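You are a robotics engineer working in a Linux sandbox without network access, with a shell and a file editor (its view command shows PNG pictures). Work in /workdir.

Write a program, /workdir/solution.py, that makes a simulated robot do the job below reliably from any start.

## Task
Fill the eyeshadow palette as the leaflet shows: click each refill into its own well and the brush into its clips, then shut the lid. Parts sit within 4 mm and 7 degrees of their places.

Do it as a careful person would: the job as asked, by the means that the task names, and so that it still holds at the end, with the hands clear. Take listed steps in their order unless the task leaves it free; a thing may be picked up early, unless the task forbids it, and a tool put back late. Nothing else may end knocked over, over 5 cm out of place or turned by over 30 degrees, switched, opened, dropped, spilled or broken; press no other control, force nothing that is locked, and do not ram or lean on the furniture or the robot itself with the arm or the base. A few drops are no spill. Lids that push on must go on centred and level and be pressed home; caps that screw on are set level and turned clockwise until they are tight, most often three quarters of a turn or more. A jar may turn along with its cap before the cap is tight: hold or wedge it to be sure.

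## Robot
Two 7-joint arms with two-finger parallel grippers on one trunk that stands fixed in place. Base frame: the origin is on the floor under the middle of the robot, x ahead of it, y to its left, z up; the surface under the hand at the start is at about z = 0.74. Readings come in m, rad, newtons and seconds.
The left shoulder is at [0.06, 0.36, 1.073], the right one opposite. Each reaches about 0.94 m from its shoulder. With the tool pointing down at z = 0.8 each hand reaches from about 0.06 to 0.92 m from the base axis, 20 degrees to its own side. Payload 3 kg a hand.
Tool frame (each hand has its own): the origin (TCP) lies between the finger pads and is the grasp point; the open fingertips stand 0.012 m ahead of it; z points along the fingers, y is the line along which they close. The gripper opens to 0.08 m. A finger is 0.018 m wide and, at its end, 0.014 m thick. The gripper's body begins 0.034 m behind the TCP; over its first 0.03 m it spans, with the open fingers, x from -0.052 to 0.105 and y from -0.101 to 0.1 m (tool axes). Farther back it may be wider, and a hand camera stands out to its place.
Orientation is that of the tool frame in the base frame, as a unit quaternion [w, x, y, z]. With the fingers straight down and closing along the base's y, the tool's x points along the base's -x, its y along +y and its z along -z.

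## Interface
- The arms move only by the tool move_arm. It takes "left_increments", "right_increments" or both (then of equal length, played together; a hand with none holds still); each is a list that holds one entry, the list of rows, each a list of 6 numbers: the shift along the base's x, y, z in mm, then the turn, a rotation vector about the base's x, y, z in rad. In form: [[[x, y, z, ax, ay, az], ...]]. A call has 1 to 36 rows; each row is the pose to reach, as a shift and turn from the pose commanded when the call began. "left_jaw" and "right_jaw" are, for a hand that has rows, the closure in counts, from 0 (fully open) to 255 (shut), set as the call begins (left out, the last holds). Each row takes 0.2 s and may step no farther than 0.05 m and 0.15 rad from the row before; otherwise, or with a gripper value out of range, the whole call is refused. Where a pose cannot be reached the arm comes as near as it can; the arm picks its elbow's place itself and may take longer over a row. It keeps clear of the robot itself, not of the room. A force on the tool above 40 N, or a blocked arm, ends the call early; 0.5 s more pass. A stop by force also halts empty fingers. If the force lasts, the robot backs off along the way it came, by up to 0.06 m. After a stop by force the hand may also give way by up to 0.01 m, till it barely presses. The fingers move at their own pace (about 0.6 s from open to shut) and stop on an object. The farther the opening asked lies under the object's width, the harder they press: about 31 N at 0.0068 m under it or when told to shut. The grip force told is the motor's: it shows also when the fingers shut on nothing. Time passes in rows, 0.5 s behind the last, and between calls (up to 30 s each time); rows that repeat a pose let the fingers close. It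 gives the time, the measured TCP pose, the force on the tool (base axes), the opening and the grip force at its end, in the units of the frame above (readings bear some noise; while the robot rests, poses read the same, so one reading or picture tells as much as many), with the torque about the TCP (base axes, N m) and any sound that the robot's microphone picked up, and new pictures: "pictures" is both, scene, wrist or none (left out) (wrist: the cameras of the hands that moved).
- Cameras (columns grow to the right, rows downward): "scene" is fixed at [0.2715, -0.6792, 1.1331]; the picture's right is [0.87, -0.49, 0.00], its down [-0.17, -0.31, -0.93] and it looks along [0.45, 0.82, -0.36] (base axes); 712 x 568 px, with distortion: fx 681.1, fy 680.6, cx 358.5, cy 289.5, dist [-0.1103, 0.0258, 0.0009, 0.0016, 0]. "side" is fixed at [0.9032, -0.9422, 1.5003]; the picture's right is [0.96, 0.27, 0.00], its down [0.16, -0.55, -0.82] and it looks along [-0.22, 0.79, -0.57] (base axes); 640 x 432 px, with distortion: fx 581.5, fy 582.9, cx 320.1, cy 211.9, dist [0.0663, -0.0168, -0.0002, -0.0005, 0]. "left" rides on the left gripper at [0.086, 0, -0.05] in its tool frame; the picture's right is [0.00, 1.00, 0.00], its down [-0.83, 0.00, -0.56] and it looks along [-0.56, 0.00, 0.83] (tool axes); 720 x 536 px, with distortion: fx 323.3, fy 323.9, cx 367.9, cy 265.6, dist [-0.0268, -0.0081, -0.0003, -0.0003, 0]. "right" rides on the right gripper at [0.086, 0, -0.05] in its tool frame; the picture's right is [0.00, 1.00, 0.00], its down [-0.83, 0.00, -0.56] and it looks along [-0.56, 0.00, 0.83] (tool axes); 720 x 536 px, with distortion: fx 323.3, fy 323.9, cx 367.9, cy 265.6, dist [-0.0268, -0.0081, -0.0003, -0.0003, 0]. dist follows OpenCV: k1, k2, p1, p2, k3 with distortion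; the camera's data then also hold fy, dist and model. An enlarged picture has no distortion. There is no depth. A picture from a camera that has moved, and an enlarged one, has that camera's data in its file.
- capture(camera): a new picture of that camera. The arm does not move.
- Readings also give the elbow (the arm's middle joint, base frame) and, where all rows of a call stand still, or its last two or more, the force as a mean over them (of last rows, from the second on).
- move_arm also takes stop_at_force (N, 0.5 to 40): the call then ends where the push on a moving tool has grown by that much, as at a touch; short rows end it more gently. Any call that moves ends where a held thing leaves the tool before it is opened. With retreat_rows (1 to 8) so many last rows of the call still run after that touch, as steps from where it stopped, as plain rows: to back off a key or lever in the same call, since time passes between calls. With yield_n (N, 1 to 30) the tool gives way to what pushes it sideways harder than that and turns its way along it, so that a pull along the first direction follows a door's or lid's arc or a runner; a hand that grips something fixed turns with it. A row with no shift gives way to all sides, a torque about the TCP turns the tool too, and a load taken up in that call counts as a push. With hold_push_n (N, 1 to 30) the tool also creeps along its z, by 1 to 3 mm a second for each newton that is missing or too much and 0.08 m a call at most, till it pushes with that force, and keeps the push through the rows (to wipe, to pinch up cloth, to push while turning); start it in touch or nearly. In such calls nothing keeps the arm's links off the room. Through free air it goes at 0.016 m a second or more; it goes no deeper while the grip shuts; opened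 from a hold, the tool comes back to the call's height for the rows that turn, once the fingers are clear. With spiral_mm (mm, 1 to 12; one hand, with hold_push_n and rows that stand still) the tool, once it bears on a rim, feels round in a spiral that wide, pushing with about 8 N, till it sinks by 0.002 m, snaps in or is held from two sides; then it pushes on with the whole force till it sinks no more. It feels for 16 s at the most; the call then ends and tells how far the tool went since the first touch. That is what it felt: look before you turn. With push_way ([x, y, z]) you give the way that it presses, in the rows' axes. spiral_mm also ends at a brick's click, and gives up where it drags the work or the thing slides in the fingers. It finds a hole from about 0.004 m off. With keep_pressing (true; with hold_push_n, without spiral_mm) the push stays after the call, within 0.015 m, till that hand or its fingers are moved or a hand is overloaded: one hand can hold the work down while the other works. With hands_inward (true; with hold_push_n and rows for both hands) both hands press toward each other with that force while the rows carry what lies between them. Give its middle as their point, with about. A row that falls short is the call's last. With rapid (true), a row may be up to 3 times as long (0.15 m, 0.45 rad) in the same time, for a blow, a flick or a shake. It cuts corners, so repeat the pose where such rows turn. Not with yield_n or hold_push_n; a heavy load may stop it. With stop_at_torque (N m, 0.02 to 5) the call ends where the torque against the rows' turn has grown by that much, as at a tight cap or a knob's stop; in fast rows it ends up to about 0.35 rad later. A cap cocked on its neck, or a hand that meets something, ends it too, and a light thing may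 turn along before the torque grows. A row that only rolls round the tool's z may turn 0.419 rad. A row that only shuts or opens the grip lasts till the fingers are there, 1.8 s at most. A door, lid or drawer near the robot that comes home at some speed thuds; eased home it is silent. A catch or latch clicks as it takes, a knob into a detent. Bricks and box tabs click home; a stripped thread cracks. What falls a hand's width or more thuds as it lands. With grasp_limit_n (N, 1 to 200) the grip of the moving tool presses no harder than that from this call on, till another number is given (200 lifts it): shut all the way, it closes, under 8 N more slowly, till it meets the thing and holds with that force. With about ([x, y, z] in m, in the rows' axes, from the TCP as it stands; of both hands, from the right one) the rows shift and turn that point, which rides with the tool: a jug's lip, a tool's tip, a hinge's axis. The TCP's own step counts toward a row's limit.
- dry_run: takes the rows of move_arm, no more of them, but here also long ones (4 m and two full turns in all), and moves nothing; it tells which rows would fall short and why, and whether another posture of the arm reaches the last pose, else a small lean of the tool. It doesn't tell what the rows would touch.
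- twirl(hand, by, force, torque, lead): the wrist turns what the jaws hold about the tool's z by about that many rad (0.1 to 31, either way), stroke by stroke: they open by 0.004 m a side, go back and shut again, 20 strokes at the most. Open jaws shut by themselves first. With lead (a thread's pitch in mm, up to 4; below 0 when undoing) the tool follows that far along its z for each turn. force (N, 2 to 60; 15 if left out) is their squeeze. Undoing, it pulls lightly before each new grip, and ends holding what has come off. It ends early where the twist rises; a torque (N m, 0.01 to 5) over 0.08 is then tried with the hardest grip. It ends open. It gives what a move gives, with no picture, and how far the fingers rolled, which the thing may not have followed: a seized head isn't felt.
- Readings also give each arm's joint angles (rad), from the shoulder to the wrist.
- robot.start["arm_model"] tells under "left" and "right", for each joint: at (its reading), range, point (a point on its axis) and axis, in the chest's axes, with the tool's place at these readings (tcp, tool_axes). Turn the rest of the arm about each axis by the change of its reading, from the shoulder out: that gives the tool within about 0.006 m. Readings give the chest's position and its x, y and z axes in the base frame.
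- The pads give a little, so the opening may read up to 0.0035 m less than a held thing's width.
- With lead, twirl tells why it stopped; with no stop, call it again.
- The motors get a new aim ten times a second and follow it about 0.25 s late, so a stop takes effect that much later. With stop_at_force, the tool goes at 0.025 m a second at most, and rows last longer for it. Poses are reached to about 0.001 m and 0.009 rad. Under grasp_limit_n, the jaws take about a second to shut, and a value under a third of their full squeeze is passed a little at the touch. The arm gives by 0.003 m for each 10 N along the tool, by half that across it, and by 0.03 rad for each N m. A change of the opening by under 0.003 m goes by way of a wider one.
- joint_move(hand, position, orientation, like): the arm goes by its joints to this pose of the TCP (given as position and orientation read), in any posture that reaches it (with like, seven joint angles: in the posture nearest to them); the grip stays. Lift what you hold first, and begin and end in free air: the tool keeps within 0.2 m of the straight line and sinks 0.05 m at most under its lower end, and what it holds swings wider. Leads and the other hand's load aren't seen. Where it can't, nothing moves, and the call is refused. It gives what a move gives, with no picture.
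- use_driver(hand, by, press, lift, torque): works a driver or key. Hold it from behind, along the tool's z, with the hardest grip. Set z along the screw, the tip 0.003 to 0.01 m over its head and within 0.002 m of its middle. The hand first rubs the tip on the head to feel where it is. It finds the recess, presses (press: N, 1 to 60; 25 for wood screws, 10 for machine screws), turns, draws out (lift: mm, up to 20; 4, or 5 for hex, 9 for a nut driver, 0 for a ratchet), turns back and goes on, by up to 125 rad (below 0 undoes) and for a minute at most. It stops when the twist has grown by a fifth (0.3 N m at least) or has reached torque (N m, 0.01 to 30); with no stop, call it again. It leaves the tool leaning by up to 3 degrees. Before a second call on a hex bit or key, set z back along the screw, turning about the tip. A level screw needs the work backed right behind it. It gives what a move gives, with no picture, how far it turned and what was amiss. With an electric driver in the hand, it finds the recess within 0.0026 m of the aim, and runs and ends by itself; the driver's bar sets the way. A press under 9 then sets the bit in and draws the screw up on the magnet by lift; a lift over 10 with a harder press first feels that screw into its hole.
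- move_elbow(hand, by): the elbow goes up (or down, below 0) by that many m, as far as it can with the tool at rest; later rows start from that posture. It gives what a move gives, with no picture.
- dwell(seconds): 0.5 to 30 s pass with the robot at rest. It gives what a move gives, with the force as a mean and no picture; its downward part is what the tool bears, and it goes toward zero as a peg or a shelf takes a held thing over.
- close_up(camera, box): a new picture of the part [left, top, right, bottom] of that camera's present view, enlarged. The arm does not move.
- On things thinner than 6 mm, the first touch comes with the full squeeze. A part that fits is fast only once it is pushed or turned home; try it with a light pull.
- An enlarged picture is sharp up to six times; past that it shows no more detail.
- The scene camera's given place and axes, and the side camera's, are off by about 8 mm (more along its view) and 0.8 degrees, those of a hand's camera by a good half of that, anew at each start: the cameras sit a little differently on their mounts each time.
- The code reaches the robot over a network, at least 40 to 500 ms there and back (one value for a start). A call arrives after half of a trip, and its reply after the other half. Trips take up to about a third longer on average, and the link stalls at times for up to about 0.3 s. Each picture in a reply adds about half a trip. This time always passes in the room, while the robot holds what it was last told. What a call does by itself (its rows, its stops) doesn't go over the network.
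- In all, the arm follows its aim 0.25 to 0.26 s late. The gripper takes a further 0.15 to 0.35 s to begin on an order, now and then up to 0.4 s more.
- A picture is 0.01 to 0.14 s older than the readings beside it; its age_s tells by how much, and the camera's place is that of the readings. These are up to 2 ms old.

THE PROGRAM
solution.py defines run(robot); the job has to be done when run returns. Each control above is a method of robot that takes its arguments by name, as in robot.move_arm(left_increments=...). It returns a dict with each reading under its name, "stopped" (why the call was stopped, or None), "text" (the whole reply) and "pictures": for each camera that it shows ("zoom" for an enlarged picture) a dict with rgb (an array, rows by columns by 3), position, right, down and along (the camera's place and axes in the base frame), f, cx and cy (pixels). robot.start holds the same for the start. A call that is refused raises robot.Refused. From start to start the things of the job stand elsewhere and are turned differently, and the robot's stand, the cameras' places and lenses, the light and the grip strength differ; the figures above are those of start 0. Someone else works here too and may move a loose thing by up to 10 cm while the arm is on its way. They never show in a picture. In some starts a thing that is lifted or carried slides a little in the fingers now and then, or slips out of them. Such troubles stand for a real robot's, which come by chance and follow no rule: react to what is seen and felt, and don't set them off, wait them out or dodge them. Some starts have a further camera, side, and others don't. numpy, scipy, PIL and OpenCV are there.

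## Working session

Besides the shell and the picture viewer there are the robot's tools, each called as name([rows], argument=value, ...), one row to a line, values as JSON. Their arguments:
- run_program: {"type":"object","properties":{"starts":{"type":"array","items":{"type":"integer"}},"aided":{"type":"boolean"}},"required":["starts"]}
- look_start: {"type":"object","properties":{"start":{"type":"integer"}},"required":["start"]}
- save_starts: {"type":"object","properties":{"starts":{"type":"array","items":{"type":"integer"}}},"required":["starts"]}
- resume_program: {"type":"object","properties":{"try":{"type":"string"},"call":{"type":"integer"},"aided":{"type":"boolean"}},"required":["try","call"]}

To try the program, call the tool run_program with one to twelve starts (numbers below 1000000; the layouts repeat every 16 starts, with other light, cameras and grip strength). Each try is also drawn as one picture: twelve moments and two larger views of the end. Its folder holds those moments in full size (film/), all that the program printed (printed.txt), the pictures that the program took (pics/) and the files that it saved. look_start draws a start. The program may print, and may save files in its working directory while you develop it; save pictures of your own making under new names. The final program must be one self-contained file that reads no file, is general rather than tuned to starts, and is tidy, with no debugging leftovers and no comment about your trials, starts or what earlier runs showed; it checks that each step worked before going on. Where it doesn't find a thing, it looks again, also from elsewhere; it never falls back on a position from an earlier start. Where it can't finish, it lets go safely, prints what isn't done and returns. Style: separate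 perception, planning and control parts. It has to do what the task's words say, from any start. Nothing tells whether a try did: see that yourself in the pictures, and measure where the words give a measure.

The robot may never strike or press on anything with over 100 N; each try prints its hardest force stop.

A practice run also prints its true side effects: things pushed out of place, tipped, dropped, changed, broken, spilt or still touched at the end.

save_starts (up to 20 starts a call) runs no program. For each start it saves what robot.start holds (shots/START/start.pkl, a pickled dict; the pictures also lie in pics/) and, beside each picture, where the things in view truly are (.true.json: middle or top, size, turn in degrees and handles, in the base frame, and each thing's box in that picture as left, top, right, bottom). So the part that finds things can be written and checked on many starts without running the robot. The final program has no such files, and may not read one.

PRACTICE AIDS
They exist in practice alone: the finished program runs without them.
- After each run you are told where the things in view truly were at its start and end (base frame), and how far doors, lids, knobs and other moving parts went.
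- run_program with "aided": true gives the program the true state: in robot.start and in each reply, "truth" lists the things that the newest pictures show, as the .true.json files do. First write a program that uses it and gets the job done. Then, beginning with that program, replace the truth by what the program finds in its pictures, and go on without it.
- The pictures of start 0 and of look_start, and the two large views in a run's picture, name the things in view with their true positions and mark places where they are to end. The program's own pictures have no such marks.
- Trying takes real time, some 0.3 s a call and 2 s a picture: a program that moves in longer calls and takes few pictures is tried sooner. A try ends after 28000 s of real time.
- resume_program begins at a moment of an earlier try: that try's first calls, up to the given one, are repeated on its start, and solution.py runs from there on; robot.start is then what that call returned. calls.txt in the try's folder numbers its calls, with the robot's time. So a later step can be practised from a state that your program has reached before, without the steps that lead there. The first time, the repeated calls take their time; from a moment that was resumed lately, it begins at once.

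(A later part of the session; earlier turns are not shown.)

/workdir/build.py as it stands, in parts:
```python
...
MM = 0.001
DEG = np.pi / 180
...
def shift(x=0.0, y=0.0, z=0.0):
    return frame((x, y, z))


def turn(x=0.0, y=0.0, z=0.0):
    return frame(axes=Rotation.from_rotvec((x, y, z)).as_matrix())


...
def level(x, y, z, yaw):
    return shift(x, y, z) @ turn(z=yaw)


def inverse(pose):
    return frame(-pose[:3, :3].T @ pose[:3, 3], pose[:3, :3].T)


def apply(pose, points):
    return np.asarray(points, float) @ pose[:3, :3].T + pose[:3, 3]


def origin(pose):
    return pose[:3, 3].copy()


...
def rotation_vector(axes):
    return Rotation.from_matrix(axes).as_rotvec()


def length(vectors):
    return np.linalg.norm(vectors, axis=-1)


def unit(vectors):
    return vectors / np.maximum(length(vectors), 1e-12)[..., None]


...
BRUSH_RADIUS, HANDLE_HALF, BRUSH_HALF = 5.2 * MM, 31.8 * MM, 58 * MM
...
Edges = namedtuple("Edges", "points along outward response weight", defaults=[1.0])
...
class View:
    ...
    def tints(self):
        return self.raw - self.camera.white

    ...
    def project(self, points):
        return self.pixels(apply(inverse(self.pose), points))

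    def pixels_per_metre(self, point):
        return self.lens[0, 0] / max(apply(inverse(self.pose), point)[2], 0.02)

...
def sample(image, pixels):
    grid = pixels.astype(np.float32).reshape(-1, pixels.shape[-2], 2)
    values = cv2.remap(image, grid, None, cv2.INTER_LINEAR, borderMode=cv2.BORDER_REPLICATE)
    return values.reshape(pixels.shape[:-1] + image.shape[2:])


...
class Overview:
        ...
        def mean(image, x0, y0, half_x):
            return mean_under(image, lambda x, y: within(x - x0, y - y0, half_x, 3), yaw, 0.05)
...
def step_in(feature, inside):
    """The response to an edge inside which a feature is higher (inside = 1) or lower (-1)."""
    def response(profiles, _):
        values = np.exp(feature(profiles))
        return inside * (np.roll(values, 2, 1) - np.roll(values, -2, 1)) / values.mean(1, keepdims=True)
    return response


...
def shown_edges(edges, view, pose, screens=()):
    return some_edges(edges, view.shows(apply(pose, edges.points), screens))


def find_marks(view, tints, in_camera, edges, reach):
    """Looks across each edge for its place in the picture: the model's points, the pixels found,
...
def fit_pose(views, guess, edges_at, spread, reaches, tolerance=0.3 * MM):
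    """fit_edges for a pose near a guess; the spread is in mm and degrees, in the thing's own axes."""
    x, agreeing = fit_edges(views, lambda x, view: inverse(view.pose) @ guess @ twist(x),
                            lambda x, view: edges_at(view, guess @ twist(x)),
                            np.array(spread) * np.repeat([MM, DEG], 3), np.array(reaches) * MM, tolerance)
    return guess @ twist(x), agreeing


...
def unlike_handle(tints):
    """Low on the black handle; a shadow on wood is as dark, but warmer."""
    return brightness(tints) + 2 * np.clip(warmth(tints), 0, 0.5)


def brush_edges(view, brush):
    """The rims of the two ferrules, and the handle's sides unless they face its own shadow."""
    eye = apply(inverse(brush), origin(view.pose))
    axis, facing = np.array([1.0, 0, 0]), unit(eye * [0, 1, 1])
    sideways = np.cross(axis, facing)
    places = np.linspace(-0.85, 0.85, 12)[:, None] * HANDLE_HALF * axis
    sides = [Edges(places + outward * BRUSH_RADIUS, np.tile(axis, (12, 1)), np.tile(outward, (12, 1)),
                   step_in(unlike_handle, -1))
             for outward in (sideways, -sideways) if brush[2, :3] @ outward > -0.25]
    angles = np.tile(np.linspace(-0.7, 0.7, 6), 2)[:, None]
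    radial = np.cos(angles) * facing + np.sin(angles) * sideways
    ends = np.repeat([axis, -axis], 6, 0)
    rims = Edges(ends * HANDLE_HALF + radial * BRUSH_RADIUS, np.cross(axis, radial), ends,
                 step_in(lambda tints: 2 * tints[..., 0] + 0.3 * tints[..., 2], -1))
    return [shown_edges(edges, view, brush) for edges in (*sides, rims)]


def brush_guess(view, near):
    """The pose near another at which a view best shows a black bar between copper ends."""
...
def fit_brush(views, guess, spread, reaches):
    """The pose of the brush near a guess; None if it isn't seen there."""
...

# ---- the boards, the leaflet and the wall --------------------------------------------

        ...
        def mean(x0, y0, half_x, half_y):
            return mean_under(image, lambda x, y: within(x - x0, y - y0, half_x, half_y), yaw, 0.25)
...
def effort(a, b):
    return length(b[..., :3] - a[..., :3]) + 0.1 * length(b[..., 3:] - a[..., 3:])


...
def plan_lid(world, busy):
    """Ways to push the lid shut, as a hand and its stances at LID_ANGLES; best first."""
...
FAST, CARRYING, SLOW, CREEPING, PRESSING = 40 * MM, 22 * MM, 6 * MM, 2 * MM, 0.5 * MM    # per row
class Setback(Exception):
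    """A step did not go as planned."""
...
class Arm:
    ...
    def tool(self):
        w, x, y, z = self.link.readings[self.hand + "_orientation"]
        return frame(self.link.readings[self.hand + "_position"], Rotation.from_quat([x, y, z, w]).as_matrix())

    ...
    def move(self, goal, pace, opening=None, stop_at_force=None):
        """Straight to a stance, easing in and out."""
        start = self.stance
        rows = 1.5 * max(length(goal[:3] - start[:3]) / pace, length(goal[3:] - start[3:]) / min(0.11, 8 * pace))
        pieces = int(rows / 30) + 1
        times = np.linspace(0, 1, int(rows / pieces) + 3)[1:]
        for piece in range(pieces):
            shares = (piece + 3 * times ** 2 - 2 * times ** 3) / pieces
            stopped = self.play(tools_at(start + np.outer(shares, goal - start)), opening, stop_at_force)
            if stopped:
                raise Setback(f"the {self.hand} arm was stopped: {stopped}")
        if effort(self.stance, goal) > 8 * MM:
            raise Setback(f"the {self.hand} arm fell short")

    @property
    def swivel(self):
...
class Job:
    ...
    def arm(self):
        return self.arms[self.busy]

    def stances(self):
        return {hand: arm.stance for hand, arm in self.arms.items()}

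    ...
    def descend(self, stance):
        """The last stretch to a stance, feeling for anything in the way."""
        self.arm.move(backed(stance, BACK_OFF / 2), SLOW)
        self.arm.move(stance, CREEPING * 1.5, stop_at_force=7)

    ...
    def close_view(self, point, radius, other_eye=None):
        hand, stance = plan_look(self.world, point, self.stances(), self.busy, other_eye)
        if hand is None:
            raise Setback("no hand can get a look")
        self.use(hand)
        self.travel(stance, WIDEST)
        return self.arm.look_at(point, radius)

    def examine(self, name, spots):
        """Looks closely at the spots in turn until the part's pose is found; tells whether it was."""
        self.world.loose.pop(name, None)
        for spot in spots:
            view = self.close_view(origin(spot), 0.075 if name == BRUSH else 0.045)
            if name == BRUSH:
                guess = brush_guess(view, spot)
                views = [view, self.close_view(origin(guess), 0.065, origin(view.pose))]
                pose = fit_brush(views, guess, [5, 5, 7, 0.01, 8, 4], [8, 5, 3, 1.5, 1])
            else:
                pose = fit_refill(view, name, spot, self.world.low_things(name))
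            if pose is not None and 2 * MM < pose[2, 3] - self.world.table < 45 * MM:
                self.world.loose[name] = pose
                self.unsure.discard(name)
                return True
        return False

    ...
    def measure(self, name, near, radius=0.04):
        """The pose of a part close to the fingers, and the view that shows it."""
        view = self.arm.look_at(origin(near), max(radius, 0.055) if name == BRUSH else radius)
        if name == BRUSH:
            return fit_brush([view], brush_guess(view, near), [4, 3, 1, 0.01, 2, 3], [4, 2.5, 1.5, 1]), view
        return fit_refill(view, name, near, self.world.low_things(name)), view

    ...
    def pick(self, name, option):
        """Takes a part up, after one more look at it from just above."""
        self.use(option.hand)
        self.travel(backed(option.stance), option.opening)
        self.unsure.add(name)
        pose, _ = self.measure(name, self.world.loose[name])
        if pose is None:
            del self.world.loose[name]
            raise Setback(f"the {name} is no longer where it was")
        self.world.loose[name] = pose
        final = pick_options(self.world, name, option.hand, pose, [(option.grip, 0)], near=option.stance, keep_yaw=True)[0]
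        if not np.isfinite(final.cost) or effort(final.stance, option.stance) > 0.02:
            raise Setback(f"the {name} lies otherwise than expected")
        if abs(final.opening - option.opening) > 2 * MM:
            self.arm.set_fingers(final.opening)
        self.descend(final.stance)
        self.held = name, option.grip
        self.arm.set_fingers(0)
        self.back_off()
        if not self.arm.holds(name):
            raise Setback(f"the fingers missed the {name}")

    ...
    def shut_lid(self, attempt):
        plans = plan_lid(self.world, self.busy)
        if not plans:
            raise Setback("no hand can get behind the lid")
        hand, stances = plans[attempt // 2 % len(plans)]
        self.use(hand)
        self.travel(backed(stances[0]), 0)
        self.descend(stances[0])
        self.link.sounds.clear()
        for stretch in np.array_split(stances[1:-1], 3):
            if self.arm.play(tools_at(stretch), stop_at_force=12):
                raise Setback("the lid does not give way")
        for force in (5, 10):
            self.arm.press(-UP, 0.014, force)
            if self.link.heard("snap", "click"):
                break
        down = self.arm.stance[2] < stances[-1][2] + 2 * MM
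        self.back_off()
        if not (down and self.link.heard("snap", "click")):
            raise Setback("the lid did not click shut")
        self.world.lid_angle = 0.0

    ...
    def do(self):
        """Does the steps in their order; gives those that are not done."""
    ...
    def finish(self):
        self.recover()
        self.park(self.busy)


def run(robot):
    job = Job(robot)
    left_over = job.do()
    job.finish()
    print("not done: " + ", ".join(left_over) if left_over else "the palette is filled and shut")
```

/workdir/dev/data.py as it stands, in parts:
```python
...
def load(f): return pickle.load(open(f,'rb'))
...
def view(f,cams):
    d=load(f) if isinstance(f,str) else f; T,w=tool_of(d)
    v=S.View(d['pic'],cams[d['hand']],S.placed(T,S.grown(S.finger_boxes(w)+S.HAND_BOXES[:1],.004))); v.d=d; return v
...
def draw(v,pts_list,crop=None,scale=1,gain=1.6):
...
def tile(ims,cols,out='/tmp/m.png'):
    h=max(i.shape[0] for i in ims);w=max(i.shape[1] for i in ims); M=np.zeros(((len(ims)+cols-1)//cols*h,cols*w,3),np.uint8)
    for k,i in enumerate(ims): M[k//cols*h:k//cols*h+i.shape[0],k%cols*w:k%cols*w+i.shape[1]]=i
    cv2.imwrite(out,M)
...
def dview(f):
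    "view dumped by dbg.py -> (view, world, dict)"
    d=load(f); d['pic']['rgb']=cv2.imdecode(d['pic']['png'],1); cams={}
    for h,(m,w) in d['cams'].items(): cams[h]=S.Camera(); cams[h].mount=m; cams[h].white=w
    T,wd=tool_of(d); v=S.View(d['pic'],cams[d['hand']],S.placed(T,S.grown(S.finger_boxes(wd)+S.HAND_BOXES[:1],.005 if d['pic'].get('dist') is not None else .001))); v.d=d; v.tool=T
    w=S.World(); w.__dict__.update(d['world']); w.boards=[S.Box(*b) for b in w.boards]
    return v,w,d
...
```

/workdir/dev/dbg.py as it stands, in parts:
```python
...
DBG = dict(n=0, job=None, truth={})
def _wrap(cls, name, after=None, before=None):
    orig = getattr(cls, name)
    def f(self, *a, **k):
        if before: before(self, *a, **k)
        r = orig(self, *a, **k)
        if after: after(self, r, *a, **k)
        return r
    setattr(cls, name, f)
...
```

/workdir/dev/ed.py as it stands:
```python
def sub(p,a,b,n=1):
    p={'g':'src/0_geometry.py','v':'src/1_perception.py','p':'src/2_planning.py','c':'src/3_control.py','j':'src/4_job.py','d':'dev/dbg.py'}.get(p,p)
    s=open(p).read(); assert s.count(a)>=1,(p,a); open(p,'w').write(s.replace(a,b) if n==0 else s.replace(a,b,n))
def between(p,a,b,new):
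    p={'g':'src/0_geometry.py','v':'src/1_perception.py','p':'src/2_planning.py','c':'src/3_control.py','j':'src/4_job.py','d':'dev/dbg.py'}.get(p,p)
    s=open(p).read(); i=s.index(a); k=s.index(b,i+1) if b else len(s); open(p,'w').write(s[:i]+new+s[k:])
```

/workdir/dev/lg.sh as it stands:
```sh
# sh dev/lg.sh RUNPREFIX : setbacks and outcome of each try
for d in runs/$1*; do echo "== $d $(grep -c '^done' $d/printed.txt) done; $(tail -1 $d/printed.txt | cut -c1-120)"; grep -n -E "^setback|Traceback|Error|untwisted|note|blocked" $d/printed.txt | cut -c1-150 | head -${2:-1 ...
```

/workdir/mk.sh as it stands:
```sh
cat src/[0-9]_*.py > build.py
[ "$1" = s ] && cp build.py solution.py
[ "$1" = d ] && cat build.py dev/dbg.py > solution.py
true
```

run_program(starts=[21,17,22], aided=true)

```text
start 21: the program ran to its end; ended at 670 s after 308 calls; force stops 0; side effects: none; picture: runs/014_start21/film.png
truly, at the start (base frame, m): palette case middle [0.661, -0.056, 0.751], turned -82.0 degrees; cream eyeshadow refill middle [0.695, 0.189, 0.756], turned -74.0 degrees; pink eyeshadow refill middle [0.544, -0.307, 0.747], turned 83.0 degrees; purple eyeshadow refill middle [0.639, 0.073, 0.747], turned -9.0 degrees; orange eyeshadow refill middle [0.683, 0.336, 0.747], turned 109.0 degrees; brown eyeshadow refill middle [0.601, 0.215, 0.747], turned 96.0 degrees; teal eyeshadow refill middle [0.688, -0.398, 0.747], turned -22.0 degrees; eyeshadow brush middle [0.725, -0.286, 0.754], turned 4.0 degrees; brush board middle [0.663, -0.26, 0.75], turned -87.0 degrees; refill board middle [0.695, 0.211, 0.744], turned -87.0 degrees; palette lid middle [0.768, -0.041, 0.797], turned to 125.0 degrees (shut 0.0, open 125.0); palette leaflet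 middle [0.9, 0.064, 0.873], turned -91.0 degrees
truly, at the end (base frame, m): palette case middle [0.661, -0.056, 0.751], turned -82.0 degrees; cream eyeshadow refill middle [0.687, -0.008, 0.756], turned -82.0 degrees; pink eyeshadow refill middle [0.694, -0.051, 0.756], turned 98.0 degrees; purple eyeshadow refill middle [0.7, -0.095, 0.756], turned -82.0 degrees; orange eyeshadow refill middle [0.64, -0.015, 0.756], turned 98.0 degrees; brown eyeshadow refill middle [0.646, -0.058, 0.756], turned 98.0 degrees; teal eyeshadow refill middle [0.653, -0.102, 0.756], turned -83.0 degrees; eyeshadow brush middle [0.509, -0.059, 0.745], turned 165.0 degrees
truly, parts that move: palette lid turns from 0 (shut) to 125 (open) degrees: 125 at the start, 125 to 125 on the way, 125 at the end
 0.76 -0.    0.01 -1.25] 0.41
  held w 0.0309 [683.3 336.3 746.9] tilt 0.3 yaw -71
  aim 182 grip[ 1.  -0.2 14.4] p-0.9 miss [-2.42  0.46 17.51] [1.6 0.4 0.2] drop 6.8
  aim 185 grip[ 1.4 -0.2 14.7] p-0.1 miss [-1.66  1.65  1.64] [-1.7 -0.9  0.1] drop 5.3
  aim 187 grip[ 1.5  0.1 14.4] p0.2 miss [ 0.5  -0.96 -0.89] [ 0.1 -0.5  0.2] drop 5.8
  aim 189 grip[ 1.   0.3 14.3] p0.1 miss [-0.3  -0.5   0.15] [ 0.3 -0.1  0.1] drop 5.8
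  before press [0.76 1.62 0.13]
   call 195 move_arm stopped in row 9 (left hand): F; the commanded p ['heard: snap']
  press True 0.7756 [0.7, 0.3, 0.8]
done: orange
 pick 196 brush right grip[0. 0. 9.] p-0.0 [ 0.72 -0.29  0.76 -0.    0.    3.21] 0.68
  held w 0.0095 [ 719.2 -284.1  753.5] tilt 0.4 yaw 3
setback: the brush is not seen between the fingers
 lay 207 [ 0.51 -0.06  0.75  0.   -0.    0.  ]
setback: the right arm was stopped: stopped in row 10 (right hand): the force on the tool changed by as much as was asked; the commanded pose now lies on the row's line, as far along as the tool got
 lay 211 [ 0.51 -0.06  0.75  0.   -0.    0.  ]
   untwisted right [-0.47 -0.81  0.27  2.81  0.21  1.12 -0.38]
 examine 225 brush 1 [506.6 -59.9 744.5] tilt 0.4 yaw 0 [0.507, -0.06, 0.745]
 pick 225 brush right grip[0. 0. 9.] p-0.0 [ 0.51 -0.06  0.75  0.    0.01  3.15] 0.69
  held w 0.0098 [506.3 -60.8 744.2] tilt 0.3 yaw 0
setback: the brush is not seen between the fingers
 lay 234 [ 0.51 -0.06  0.75  0.   -0.    0.  ]
 examine 244 brush 1 [509.1 -60.3 744.9] tilt 0.4 yaw -0 [0.509, -0.06, 0.746]
 pick 244 brush left grip[0. 0. 9.] p-0.0 [ 0.51 -0.06  0.75  0.    0.01 -0.  ] 0.66
  held w 0.0098 [509.6 -59.7 744.7] tilt 0.2 yaw 0
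setback: the brush is not seen between the fingers
 lay 254 [ 0.51 -0.06  0.75  0.   -0.    0.  ]
 examine 264 brush 1 [509.8 -59.4 744.8] tilt 0.3 yaw 0 [0.51, -0.06, 0.745]
 pick 264 brush left grip[11.  0.  9.] p-0.0 [ 0.5  -0.06  0.75 -0.    0.01 -3.14] 0.88
  held w 0.0096 [509.1 -59.6 744.7] tilt 0.6 yaw -0
setback: the brush is not seen between the fingers
 lay 276 [ 0.52 -0.06  0.75  0.   -0.    0.  ]
   untwisted left [-0.47 -0.8   0.27  2.81  0.21  1.11 -0.38]
 examine 288 brush 1 [506.8 -60.2 744.8] tilt 0.3 yaw 0 [0.507, -0.061, 0.745]
 pick 288 brush left grip[ 0.3  0.  10.1] p8.0 [ 0.51 -0.06  0.75 -0.   -0.14 -3.14] 0.92
  held w 0.0098 [506.5 -60.2 744.7] tilt 0.6 yaw -0
setback: the brush is not seen between the fingers
 lay 299 [ 0.51 -0.06  0.75 -0.04 -0.13 -3.4 ]
not done: brush, shutting the lid

start 17: the program crashed; ended at 531 s after 252 calls; force stops 0; side effects: pl brush is still touched; picture: runs/014_start17/film.png
truly, at the start (base frame, m): palette case middle [0.649, -0.025, 0.751], turned -90.0 degrees; cream eyeshadow refill middle [0.491, 0.053, 0.747], turned -9.0 degrees; pink eyeshadow refill middle [0.749, -0.155, 0.756], turned 42.0 degrees; purple eyeshadow refill middle [0.589, 0.224, 0.753], turned -6.0 degrees; orange eyeshadow refill middle [0.781, 0.357, 0.747], turned -99.0 degrees; brown eyeshadow refill middle [0.676, 0.388, 0.747], turned -176.0 degrees; teal eyeshadow refill middle [0.699, -0.274, 0.756], turned -63.0 degrees; eyeshadow brush middle [0.541, -0.209, 0.745], turned -49.0 degrees; refill board middle [0.673, 0.255, 0.744], turned -90.0 degrees; brush board middle [0.691, -0.219, 0.75], turned -92.0 degrees; palette lid middle [0.756, -0.025, 0.797], turned to 125.0 degrees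 (shut 0.0, open 125.0)
truly, at the end (base frame, m): palette case middle [0.649, -0.025, 0.751], turned -90.0 degrees; cream eyeshadow refill middle [0.682, 0.019, 0.756], turned 0.0 degrees; pink eyeshadow refill middle [0.682, -0.025, 0.756], turned 0.0 degrees; purple eyeshadow refill middle [0.682, -0.069, 0.756], turned 0.0 degrees; orange eyeshadow refill middle [0.634, 0.019, 0.756], turned -90.0 degrees; brown eyeshadow refill middle [0.634, -0.025, 0.756], turned 180.0 degrees; teal eyeshadow refill middle [0.634, -0.069, 0.756], turned -90.0 degrees; eyeshadow brush middle [0.477, -0.031, 0.75], turned -148.0 degrees; palette lid middle [0.757, -0.026, 0.797], turned to 125.0 degrees (shut 0.0, open 125.0); brush board middle [0.691, -0.219, 0.75], turned -92.0 degrees; refill board middle [0.673, 0.255, 0.744], turned -90.0 degrees; palette leaflet middle [0.893, -0.03, 0.873], turned -87.0 degrees
truly, parts that move: palette lid turns from 0 (shut) to 125 (open) degrees: 125 at the start, 124.9 to 125 on the way, 125 at the end
[0. 0. 9.] p-0.0 [ 0.48 -0.03  0.75  0.01  0.   -3.14] 0.63
  held w 0.0094 [481.6 -33.7 745.2] tilt 0.5 yaw -0
setback: the brush is not seen between the fingers
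 lay 214 [ 0.48 -0.03  0.75  0.   -0.    0.  ]
 examine 224 brush 1 [480.9 -30.4 745.6] tilt 0.2 yaw 0 [0.48, -0.031, 0.745]
 pick 224 brush right grip[0. 0. 9.] p-0.0 [ 0.48 -0.03  0.75  0.    0.    0.  ] 0.61
  held w 0.0096 [479.7 -31.4 745.4] tilt 0.7 yaw 1
  aim 233 grip[-3.9 -0.9  8.5] p9.3 miss [ 6.58 -2.9  22.07] [ 7.4 -9.4 -2.4] drop 5.5
setback: the brush is not seen between the fingers
 lay 237 [ 0.48 -0.03  0.75 -0.08  0.14  0.55]
setback: the right arm was stopped: stopped in row 8 (right hand): the force on the tool changed by as much as was asked; the commanded pose now lies on the row's line, as far along as the tool got
 lay 241 [ 0.48 -0.03  0.75 -0.08  0.14  0.55]
setback: the right arm was stopped: stopped in row 8 (right hand): the force on the tool changed by as much as was asked; the commanded pose now lies on the row's line, as far along as the tool got
 lay 245 [ 0.48 -0.03  0.75 -0.08  0.14  0.55]
setback: the right arm was stopped: stopped in row 8 (right hand): the force on the tool changed by as much as was asked; the commanded pose now lies on the row's line, as far along as the tool got
 lay 249 [ 0.48 -0.03  0.75 -0.08  0.14  0.55]
Traceback (most recent call last):
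  File "solution.py", line 1649, in run
    job.finish()
    ~~~~~~~~~~^^
  File "solution.py", line 1642, in finish
    self.recover()
    ~~~~~~~~~~~~^^
  File "solution.py", line 1605, in recover
    self.lay_down(option)
    ~~~~~~~~~~~~~^^^^^^^^
  File "solution.py", line 1661, in f
    r = orig(self, *a, **k)
  File "solution.py", line 1489, in lay_down
    self.descend(option.stance)
    ~~~~~~~~~~~~^^^^^^^^^^^^^^^
  File "solution.py", line 1350, in descend
    self.arm.move(stance, CREEPING * 1.5, stop_at_force=7)
    ~~~~~~~~~~~~~^^^^^^^^^^^^^^^^^^^^^^^^^^^^^^^^^^^^^^^^^
  File "solution.py", line 1240, in move
    raise Setback(f"the {self.hand} arm was stopped: {stopped}")
<run_path>.Setback: the right arm was stopped: stopped in row 9 (right hand): the force on the tool changed by as much as was asked; the commanded pose now lies on the row's line, as far along as the tool got

start 22: the program ran to its end; ended at 608 s after 278 calls; force stops 0; side effects: none; picture: runs/014_start22/film.png
truly, at the start (base frame, m): palette case middle [0.626, 0.08, 0.751], turned 103.0 degrees; cream eyeshadow refill middle [0.732, 0.277, 0.756], turned -36.0 degrees; pink eyeshadow refill middle [0.635, -0.244, 0.756], turned -96.0 degrees; purple eyeshadow refill middle [0.74, 0.039, 0.747], turned 178.0 degrees; orange eyeshadow refill middle [0.7, 0.212, 0.756], turned -34.0 degrees; brown eyeshadow refill middle [0.615, 0.259, 0.756], turned 100.0 degrees; teal eyeshadow refill middle [0.735, -0.114, 0.747], turned 89.0 degrees; eyeshadow brush middle [0.714, -0.044, 0.745], turned 9.0 degrees; brush board middle [0.585, -0.198, 0.75], turned -72.0 degrees; palette lid middle [0.521, 0.056, 0.797], turned to 125.0 degrees (shut 0.0,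 open 125.0); refill board middle [0.672, 0.306, 0.744], turned -84.0 degrees
truly, at the end (base frame, m): palette case middle [0.626, 0.08, 0.751], turned 103.0 degrees; cream eyeshadow refill middle [0.604, 0.03, 0.756], turned -77.0 degrees; pink eyeshadow refill middle [0.594, 0.073, 0.756], turned -77.0 degrees; purple eyeshadow refill middle [0.584, 0.116, 0.756], turned -167.0 degrees; orange eyeshadow refill middle [0.65, 0.041, 0.756], turned -77.0 degrees; brown eyeshadow refill middle [0.641, 0.084, 0.756], turned 103.0 degrees; teal eyeshadow refill middle [0.631, 0.127, 0.756], turned 103.0 degrees; eyeshadow brush middle [0.51, 0.24, 0.745], turned 0.0 degrees; brush board middle [0.585, -0.198, 0.75], turned -72.0 degrees
truly, parts that move: palette lid turns from 0 (shut) to 125 (open) degrees: 125 at the start, 125 to 125 on the way, 125 at the end
eard: snap']
  press True 0.7757 [0.6, 0.8, -0.9]
done: teal
 pick 148 brown left grip[ 0.   0.  14.8] p-0.0 [ 0.61  0.26  0.77 -0.    0.   -2.98] 0.38
  held w 0.0308 [615.2 258.6 756.3] tilt 0.2 yaw 10
  aim 159 grip[-0.6  0.2 14.9] p0.1 miss [ 0.65  0.3  18.76] [ 0.3 -0.1 -0.7] drop 5.3
  aim 162 grip[-0.2  0.1 14.9] p-1.4 miss [-1.44  0.54  0.16] [-0.1  1.5  0.2] drop 5.3
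  aim 164 grip[ 0.2  0.7 14.8] p-1.1 miss [-0.27 -0.42 -0.04] [-0.   0.2  0.2] drop 5.3
  before press [0.38 1.78 1.13]
   call 170 move_arm stopped in row 10 (left hand): F; the commanded  ['heard: snap']
  press True 0.7755 [-0.2, -0.4, 0.3]
done: brown
 pick 171 orange left grip[ 0.   0.  14.8] p-0.0 [ 0.7   0.21  0.77 -0.   -0.   -2.16] 0.4
  held w 0.0313 [700.7 212.1 755.6] tilt 2.7 yaw -124
  aim 179 grip[ 0.1 -0.4 15.3] p2.3 miss [-0.26  0.9  19.79] [-0.5 -2.  -0.4] drop 5.3
  aim 182 grip[-0.2 -0.1 14.7] p1.3 miss [-0.21 -0.14  0.02] [-0.3  0.8 -0.2] drop 6.3
  before press [0.91 2.16 0.12]
   call 188 move_arm stopped in row 9 (left hand): F; the commanded p ['heard: snap']
  press True 0.7759 [-0.8, 0.3, -0.3]
done: orange
 pick 189 brush right grip[0. 0. 9.] p-0.0 [ 0.71 -0.04  0.75 -0.    0.    3.29] 0.64
  held w 0.0097 [713.1 -43.9 744.7] tilt 0.4 yaw 9
setback: the brush is not seen between the fingers
 lay 201 [ 0.51  0.24  0.75  0.   -0.    0.  ]
 examine 213 brush 1 [506.8 236.9 744.3] tilt 0.2 yaw -0 [0.507, 0.237, 0.745]
 pick 213 brush right grip[0. 0. 8.] p-0.0 [ 0.51  0.24  0.75 -0.   -0.    3.14] 0.66
setback: the brush lies otherwise than expected
 examine 224 brush 1 [506.6 236.6 743.9] tilt 0.0 yaw -0 [0.507, 0.237, 0.745]
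 pick 224 brush left grip[0. 0. 8.] p-0.0 [ 0.51  0.24  0.75  0.   -0.   -0.  ] 0.69
   untwisted right [-0.47 -0.79  0.26  2.81  0.2   1.12 -0.38]
setback: the brush lies otherwise than expected
 examine 234 brush 1 [507.7 236.3 746. ] tilt 0.5 yaw -0 [0.507, 0.237, 0.745]
 pick 234 brush left grip[11.  0.  8.] p-0.0 [ 0.5   0.24  0.75  0.    0.01 -3.15] 0.78
  held w 0.01 [507.5 236.2 745.6] tilt 0.2 yaw -0
setback: the brush is not seen between the fingers
 lay 247 [ 0.52  0.24  0.75  0.   -0.   -0.  ]
   untwisted left [-0.38 -0.78  0.17  2.81  0.14  1.11 -0.31]
 examine 260 brush 1 [510.8 239.7 746. ] tilt 0.3 yaw 0 [0.51, 0.24, 0.745]
 pick 260 brush left grip[ 0.3  0.  10.1] p8.0 [ 0.51  0.24  0.76  0.   -0.14 -3.14] 0.81
setback: the brush is no longer where it was
setback: no hand can get a look
not done: brush, shutting the lid
```

```bash
cd /workdir; sh dev/lg.sh 014
```

```text
== runs/014_start17 7 done; <run_path>.Setback: the right arm was stopped: stopped in row 9 (right hand): the force on the tool changed by as much a
65:setback: the brush is not seen between the fingers
67:   untwisted left [-0.37 -0.79  0.17  2.81  0.14  1.11 -0.31]
71:setback: the brush is not seen between the fingers
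77:setback: the brush is not seen between the fingers
79:setback: the right arm was stopped: stopped in row 8 (right hand): the force on the tool changed by as much as was asked; the commanded pose now li
81:setback: the right arm was stopped: stopped in row 8 (right hand): the force on the tool changed by as much as was asked; the commanded pose now li
83:setback: the right arm was stopped: stopped in row 8 (right hand): the force on the tool changed by as much as was asked; the commanded pose now li
85:Traceback (most recent call last):
== runs/014_start21 7 done; not done: brush, shutting the lid
72:setback: the brush is not seen between the fingers
74:setback: the right arm was stopped: stopped in row 10 (right hand): the force on the tool changed by as much as was asked; the commanded pose now l
76:   untwisted right [-0.47 -0.81  0.27  2.81  0.21  1.12 -0.38]
80:setback: the brush is not seen between the fingers
85:setback: the brush is not seen between the fingers
90:setback: the brush is not seen between the fingers
92:   untwisted left [-0.47 -0.8   0.27  2.81  0.21  1.11 -0.38]
96:setback: the brush is not seen between the fingers
== runs/014_start22 7 done; not done: brush, shutting the lid
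66:setback: the brush is not seen between the fingers
70:setback: the brush lies otherwise than expected
73:   untwisted right [-0.47 -0.79  0.26  2.81  0.2   1.12 -0.38]
74:setback: the brush lies otherwise than expected
78:setback: the brush is not seen between the fingers
80:   untwisted left [-0.38 -0.78  0.17  2.81  0.14  1.11 -0.31]
83:setback: the brush is no longer where it was
84:setback: no hand can get a look
```

```bash
cd /workdir && for d in runs/014*; do stat -c '%y' $d/v003.pkl $d/printed.txt $d/calls.txt| cut -c12-19 | tr '\n' ' '; echo; done; python3 - <<'E'
import sys; sys.path.insert(0,'/workdir/dev')
from data import *
ims=[]
for run,ks in(('014_start21',(200,206,275,298)),('014_start17',(233,236))):
    for k in ks:
        fs=[f for f in glob.glob(f'runs/{run}/v*.pkl') if abs(int(f[-7:-4])-k)<=2]; f=min(fs,key=lambda f:abs(int(f[-7:-4])-k))
        v,w,d=dview(f); near=v.tool@d['held'][1] if d['held'] else w.loose['brush']; t=d['truth']['brush']
        print(f[-16:],S.origin(near)*1000,t['centre'],t['yaw'],t['tilt'])
        ims.append(draw(v,[(S.apply(near,np.vstack([e.points for e in S.brush_edges(v,near)])),(0,255,0))],None,.7,1.4))
tile(ims,3)
E
```

```text
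22:17:14 22:24:19 00:00:00 
22:17:15 22:25:50 00:00:00 
22:17:11 22:24:59 00:00:00 
start21/v200.pkl [ 724.334 -286.148  753.531] [0.725, -0.286, 0.754] 4.0 11
start21/v206.pkl [615.775 -62.002 785.8  ] [0.617, -0.066, 0.786] -82.0 8
start21/v275.pkl [617.512 -61.478 786.745] [0.617, -0.059, 0.788] 98.0 12
start21/v298.pkl [616.13  -62.355 784.669] [0.616, -0.063, 0.786] -82.0 20
start17/v233.pkl [603.487 -24.462 787.6  ] [0.604, -0.023, 0.787] -91.0 34
start17/v236.pkl [604.472 -27.713 766.603] [0.604, -0.03, 0.766] -90.0 42
```

View /tmp/m.png

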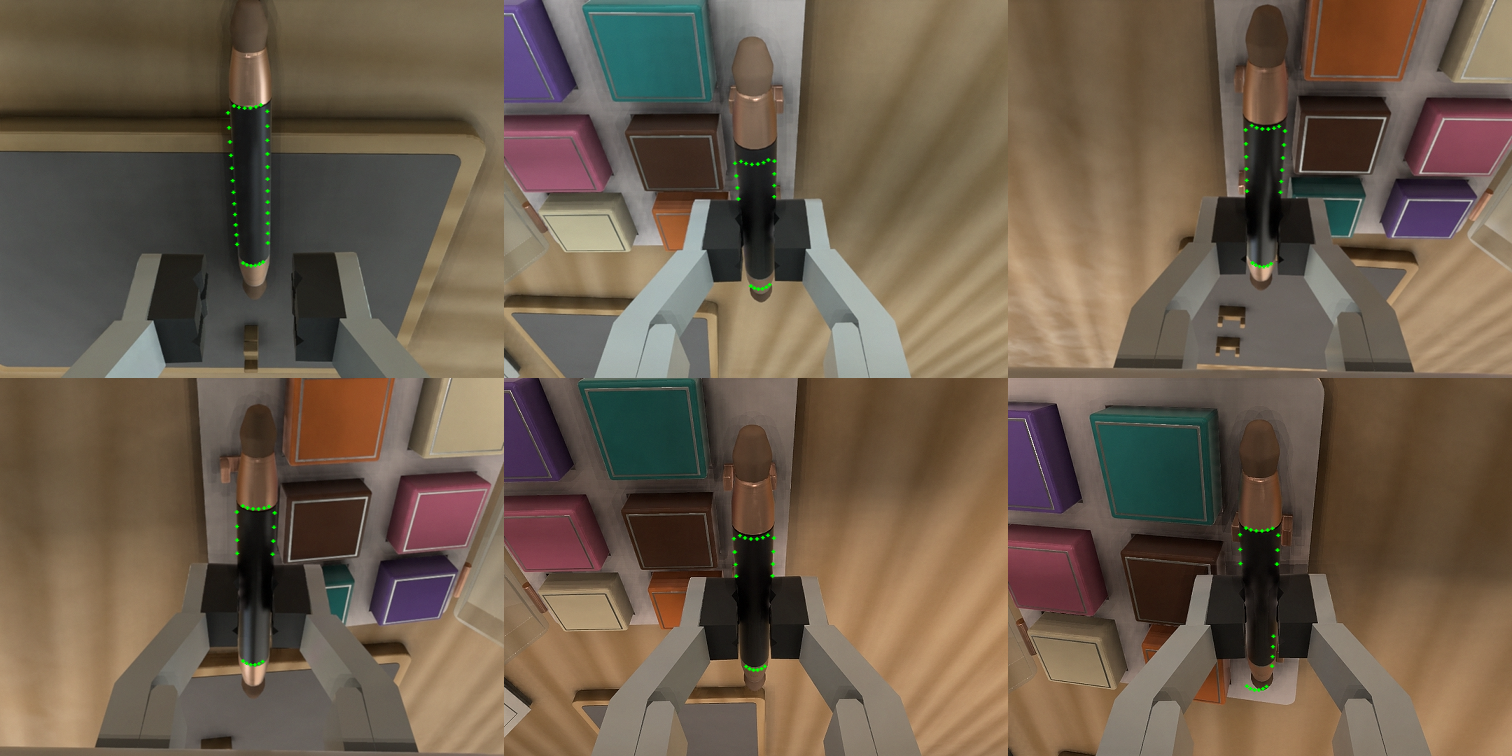

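```bash
cd /workdir && cat > dev/evbr.py <<'E'
import sys,time; sys.path.insert(0,'/workdir/dev')
from data import *
def items(runs):
    for run in runs:
        for f in sorted(glob.glob(f'/workdir/runs/{run}*/v*.pkl')):
            d=load(f); t=d['truth'].get('brush')
            if t is None or d['pic'].get('dist') is not None or not d['world']['boards']: continue
            v,w,d=dview(f); c=np.array(t['centre'])
            if S.length(v.project(c)-np.array(v.raw.shape[1::-1])/2)<.02*v.pixels_per_metre(c) and S.length(c-S.origin(v.pose))<.36 and v.lens[0,0]/S.length(c-S.origin(v.pose))<6000:
                held=d['held'] and d['held'][0]=='brush'
                yield f[14:-4],v,w,t,held,S.level(*c,np.radians(t['yaw']))
if __name__=='__main__':
  for tag,v,w,t,held,T in items(sys.argv[1:]):
    p,ag=S.fit_pose([v],T,S.brush_edges,[4,3,1,.01,2,3],[4,2.5,1.5,1],.8*S.MM); m=S.inverse(T)@p; out=[]
    for e in S.brush_edges(v,p):
        if len(e.points):
            pts,found,across,clear=S.find_marks(v,v.tints,S.inverse(v.pose)@p,e,1.*S.MM); x=-((v.project(S.apply(p,pts))-found)*across).sum(1)*1000; out.append(f'{len(x)}/{clear.sum()}:{np.median(x):.2f}')
    g=S.inverse(T)@S.brush_guess(v,T)
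    if S.length(S.origin(T)-S.origin(v.pose))<.15: print(tag[4:],'H' if held else '-',round(ag,2),(m[:3,3]*1000).round(1),np.degrees(S.rotation_vector(m[:3,:3]))[1:].round(1),out,'g',(g[:2,3]*1000).round(),np.degrees(S.rotation_vector(g[:3,:3]))[1:].round(),S.fit_brush([v],T,[4,3,1,.01,2,3],[4,2.5,1.5,1]) is not None)
E
python3 dev/evbr.py 014
```

```text
start17/v183 - 1.0 [0.8 0.6 0. ] [-0.3 -0.1] ['12/12:-0.21', '12/12:-0.25', '12/12:0.01'] g [ 6. -0.] [ 0. -4.] True
start17/v189 H 1.0 [0.7 0.1 0.2] [-0.4 -0.4] ['4/4:0.02', '4/4:0.06', '12/12:0.02'] g [10. -1.] [ 0. -6.] True
start17/v207 - 1.0 [-0.4  0.2  0.1] [0.3 0. ] ['12/12:0.01', '12/12:-0.01', '12/12:0.03'] g [-4.  2.] [ 0. -2.] True
start17/v213 H 1.0 [ 0.2  0.1 -0.1] [-0.3 -0.6] ['4/4:0.02', '4/4:-0.07', '12/12:-0.01'] g [-8.  1.] [ 0. -6.] True
start17/v227 - 1.0 [-0.1  0.4 -0.1] [-0.4  0.5] ['12/12:-0.14', '12/12:-0.07', '12/12:-0.03'] g [-4. -0.] [0. 2.] True
start17/v233 H 1.0 [ 1.7 -0.1 -0.1] [0.3 0.3] ['4/4:-0.33', '4/4:-0.37', '12/12:0.01'] g [-8.  0.] [0. 0.] False
start17/v236 H 0.65 [-2.8  0.   0.1] [-0.3 -0.2] ['5/5:-0.01', '3/3:0.12', '12/6:-0.05'] g [-5.  6.] [  0. -14.] False
start21/v200 - 0.92 [-0.1 -0.9 -0.1] [-0.2 -0.3] ['12/9:-0.34', '12/12:-0.15', '12/12:0.00'] g [-6.  3.] [0. 0.] True
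start21/v206 H 1.0 [ 1.3 -1.  -0.3] [-0.9  0.1] ['5/5:-0.02', '5/5:-0.07', '11/11:-0.04'] g [-6. -2.] [0. 4.] False
start21/v227 - 1.0 [ 0.   0.8 -0.1] [0.2 0.3] ['12/12:-0.10', '12/12:-0.06', '12/12:-0.01'] g [ 4. -0.] [ 0. -2.] True
start21/v233 H 1.0 [-1.2  0.1 -0.2] [0.6 0. ] ['5/5:-0.08', '4/4:-0.02', '12/12:-0.03'] g [8. 0.] [0. 0.] False
start21/v247 - 1.0 [-0.4  0.2 -0.1] [ 0.5 -0. ] ['12/12:-0.11', '12/12:-0.05', '12/12:-0.03'] g [2. 2.] [0. 2.] True
start21/v253 H 1.0 [-1.1  0.9 -0.2] [0.3 0.1] ['4/4:-0.08', '4/4:0.00', '12/12:-0.01'] g [8. 2.] [0. 0.] False
start21/v269 - 1.0 [-0.5  0.4  0.1] [ 0.3 -0.2] ['12/12:-0.02', '12/12:-0.02', '12/12:0.03'] g [-4.  2.] [ 0. -2.] True
start21/v275 H 1.0 [-0.3 -0.1 -0.1] [-0.6  0.2] ['7/7:0.06', '7/7:0.05', '12/12:-0.02'] g [-8.  0.] [0. 0.] False
start21/v292 - 1.0 [ 0.2 -0.8  0.1] [-0.3  0.1] ['12/12:-0.01', '12/12:0.06', '12/12:0.02'] g [ 4. -2.] [ 0. -2.] True
start21/v298 H 1.0 [-1.   0.6 -0.2] [ 0.8 -0.2] ['4/4:-0.08', '4/4:0.31', '12/12:-0.05'] g [-4. -1.] [ 0. -8.] True
start22/v194 - 1.0 [-0.6  0.2 -0. ] [ 0.2 -0.3] ['12/12:-0.15', '12/12:-0.12', '12/12:0.01'] g [-6. -0.] [0. 2.] True
start22/v200 H 1.0 [ 0.6 -1.1 -0.2] [-0.8 -0.4] ['4/4:-0.01', '6/6:-0.15', '11/11:-0.02'] g [-8.  0.] [0. 0.] False
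start22/v216 - 1.0 [-0.3  0.6 -0. ] [ 0.2 -0.2] ['12/12:-0.02', '12/12:-0.00', '12/12:-0.01'] g [4. 2.] [0. 2.] True
start22/v229 - 1.0 [-1.6  0.4  0.2] [ 0.2 -0.1] ['12/12:0.05', '12/12:0.07', '12/12:0.03'] g [-6. -0.] [0. 2.] True
start22/v238 - 1.0 [-0.1  0.8  0.1] [-0.1 -0.3] ['12/12:0.05', '12/12:0.05', '12/12:0.00'] g [6. 0.] [0. 0.] True
start22/v246 H 1.0 [1.2 0.1 0.2] [-0.6 -0.1] ['6/6:-0.11', '6/6:-0.05', '12/12:0.02'] g [12. -0.] [0. 0.] False
start22/v264 - 1.0 [-0.2 -0.1  0.1] [0.1 0.2] ['12/12:0.01', '12/12:-0.00', '12/12:0.01'] g [-4. -0.] [0. 4.] False
```

```bash
cd /workdir && python3 - <<'E'
import sys; sys.path.insert(0,'/workdir/dev')
from ed import *
between('v','def brush_edges(view, brush):','# ---- the boards','''def brush_facing(view, brush):
    """The direction, across the brush and in its frame, in which it faces a view."""
    return unit(apply(inverse(brush), origin(view.pose)) * [0, 1, 1])


def brush_edges(view, brush):
    """The rims of the two ferrules, and the handle's sides unless they face its own shadow."""
    axis, facing = np.array([1.0, 0, 0]), brush_facing(view, brush)
    sideways = np.cross(axis, facing)
    places = np.linspace(-0.9, 0.9, 16)[:, None] * HANDLE_HALF * axis
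    sides = [Edges(places + outward * BRUSH_RADIUS, np.tile(axis, (16, 1)), np.tile(outward, (16, 1)),
                   step_in(unlike_handle, -1))
             for outward in (sideways, -sideways) if brush[2, :3] @ outward > -0.25]
    angles = np.tile(np.linspace(-0.7, 0.7, 7), 2)[:, None]
    radial = np.cos(angles) * facing + np.sin(angles) * sideways
    ends = np.repeat([axis, -axis], 7, 0)
    rims = Edges(ends * HANDLE_HALF + radial * BRUSH_RADIUS, np.cross(axis, radial), ends,
                 step_in(lambda tints: 2 * tints[..., 0] + 0.3 * tints[..., 2], -1))
    return [shown_edges(edges, view, brush) for edges in (*sides, rims)]


def brush_probes(view, brush):
    """Rows of points in the brush's frame: on the handle, beside it, on its ends and on the ferrules."""
    facing = brush_facing(view, brush)
    sideways = np.cross([1, 0, 0], facing)
    handle, end, ferrule = np.linspace(-27, 27, 9), np.linspace(23, 30.5, 9), np.linspace(33, 40, 9)
    rows = [(handle, 3 * sideways), (handle, -3 * sideways), (handle, 8 * sideways), (handle, -8 * sideways),
            (end, 5 * facing), (-end, 5 * facing), (ferrule, 5 * facing), (-ferrule, 5 * facing)]
    return np.array([np.outer(places, [1, 0, 0]) + offset for places, offset in rows]) * MM


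def copper_contrast(redness):
    """How much redder than the handle's end the duller ferrule is, from the redness along brush_probes."""
    return (redness[..., 6:] - redness[..., 4:6]).min(-1)


def brush_guess(view, near, slopes=(0, -9, 9)):
    """The pose near another at which a view best shows a black bar between copper ends."""
    nudges = np.array(list(itertools.product(np.arange(-24, 25, 2), np.arange(-18, 19, 1.5), [0]))) * MM
    image = cv2.GaussianBlur(np.dstack([unlike_handle(view.tints), view.tints[..., 0]]), (0, 0),
                             0.7 * MM * view.pixels_per_metre(origin(near)))
    scored = []
    for yaw, slope in itertools.product(np.arange(-16, 17, 2) * DEG, np.array(slopes) * DEG):
        pose = near @ turn(z=yaw) @ turn(y=slope)
        points = brush_probes(view, pose).reshape(-1, 3) + nudges[:, None]
        light, red = sample(image, view.project(apply(pose, points))).reshape(-1, 8, 9, 2).mean(2).transpose(2, 0, 1)
        scores = light[:, 2:4].min(1) - light[:, :2].max(1) + 6 * copper_contrast(red) - abs(slope)
        scored.append((scores.max(), pose @ shift(*nudges[scores.argmax()])))
    return max(scored, key=lambda entry: entry[0])[1]


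def fit_brush(views, near):
    """The pose of the brush near another; None if it isn't seen.  A single view tells little of its
    height, which is then taken to be about that of `near`."""
    spread = [5, 5, 7, 0.01, 8, 4] if len(views) > 1 else [4, 3, 1, 0.01, 3, 3]
    best = 0.7, None
    for slopes in (None, [0], [-9, 9]):
        guess = near if slopes is None else brush_guess(views[0], near, slopes)
        pose, agreeing = fit_pose(views, guess, brush_edges, spread, [6, 4, 2.5, 1.5, 1][len(views) == 1:], 0.8 * MM)
        red = np.array([sample(view.tints, view.project(apply(pose, brush_probes(view, pose)))) for view in views])
        if agreeing > best[0] and copper_contrast(red[..., 0].mean(2)).max() > 0.12:
            best = agreeing, pose
        if best[0] > 0.9:
            break
    return best[1]


''')
sub('j','''                guess = brush_guess(view, spot)
                views = [view, self.close_view(origin(guess), 0.065, origin(view.pose))]
                pose = fit_brush(views, guess, [5, 5, 7, 0.01, 8, 4], [8, 5, 3, 1.5, 1])
''','''                guess = brush_guess(view, spot)
                pose = fit_brush([view, self.close_view(origin(guess), 0.065, origin(view.pose))], guess)
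''')
sub('j',"fit_brush([view], brush_guess(view, near), [4, 3, 1, 0.01, 2, 3], [4, 2.5, 1.5, 1]), view","fit_brush([view], near), view")
between('dev/evbr.py',"if __name__",None,'''if __name__=='__main__':
  rng=np.random.default_rng(0); rows=[]
  for tag,v,w,t,held,T in items(sys.argv[1:]):
    out=[]
    for x,y,yaw in((0,0,0),(4,1,2),(-9,-2,-3),(14,0 if held else 8,0 if held else 8)):
        p=S.fit_brush([v],T@S.level(x/1e3,y/1e3,0,np.radians(yaw)))
        if p is None: out.append('None'); continue
        m=S.inverse(T)@p; e=np.r_[m[:3,3]*1000,np.degrees(S.rotation_vector(m[:3,:3]))[1:]]; rows.append(e)
        out.append('ok' if abs(e).max()<2.2 else str(e.round(1)))
    if set(out)!={'ok'}: print(tag[4:],'H' if held else '-',round(S.length(S.origin(T)-S.origin(v.pose)),2),*out)
  print(len(rows),np.median(rows,0),np.std(rows,0))
''')
E
sh mk.sh d; python3 dev/evbr.py 014
```

```text
start17/v236 H 0.1 None None None None
start21/v051 - 0.17 ok ok [-0.8 -2.2 -0.1 -0.7  3.9] [-0.9 -2.2 -0.1 -1.   3.1]
start21/v200 - 0.13 ok ok [-0.2  1.  -0.1 -0.2  2.9] ok
start21/v225 - 0.17 ok ok [ 0.4  0.4 -0.1 -2.3  2.8] [ 0.4  0.4 -0.1 -1.9  2.4]
start21/v233 H 0.11 ok ok [-2.5  0.   0.5  1.1 -0.5] ok
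start21/v262 - 0.18 ok ok [-0.9  1.6  0.   0.1 -2.7] [-0.9  1.5  0.   0.1 -2.7]
start21/v275 H 0.1 ok ok ok None
195 [ 0.01   0.177 -0.019  0.018  0.023] [0.861 0.652 0.177 0.581 0.728]
```

```bash
cd /workdir && python3 - <<'E'
import sys; sys.path.insert(0,'/workdir/dev')
from ed import *
sub('c','''        """Straight to a stance, easing in and out."""''','''        """Straight to a stance, easing in and out; tells whether it got there without such a touch."""''')
sub('c','''            if stopped:
                raise Setback(f"the {self.hand} arm was stopped: {stopped}")
''','''            if stopped and stop_at_force:
                return False
            if stopped:
                raise Setback(f"the {self.hand} arm was stopped: {stopped}")
''')
sub('c','''arm fell short")
''','''arm fell short")
        return True
''')
sub('j','''        """The last stretch to a stance, feeling for anything in the way."""''','''        """The last stretch to a stance; tells whether nothing was felt in the way."""''')
sub('j',"        self.arm.move(stance, CREEPING * 1.5, stop_at_force=7)","        return self.arm.move(stance, CREEPING * 1.5, stop_at_force=7)")
sub('j','''        self.descend(final.stance)
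''','''        if not self.descend(final.stance) and effort(self.arm.stance, final.stance) > 2 * MM:
            raise Setback(f"the fingers met something on the way to the {name}")
''')
sub('j','''        self.descend(stances[0])
''','''        if not self.descend(stances[0]):
            raise Setback("the fingers met something on the way behind the lid")
''')
sub('j','''    left_over = job.do()
    job.finish()
''','''    left_over = job.do()
    try:
        job.finish()
    except Setback as setback:
        print(f"setback: {setback}")
''')
s=open('/workdir/dev/dbg.py').read()+'''_wrap(Job, 'shut_lid', None, lambda s, a: print(' lid', DBG['n'], [(h, st[0], st[-1][:3]) for h, st in plan_lid(s.world, s.busy)[:1]]))
'''
open('/workdir/dev/dbg.py','w').write(s)
E
sh mk.sh d
```

```text
(no output)
```

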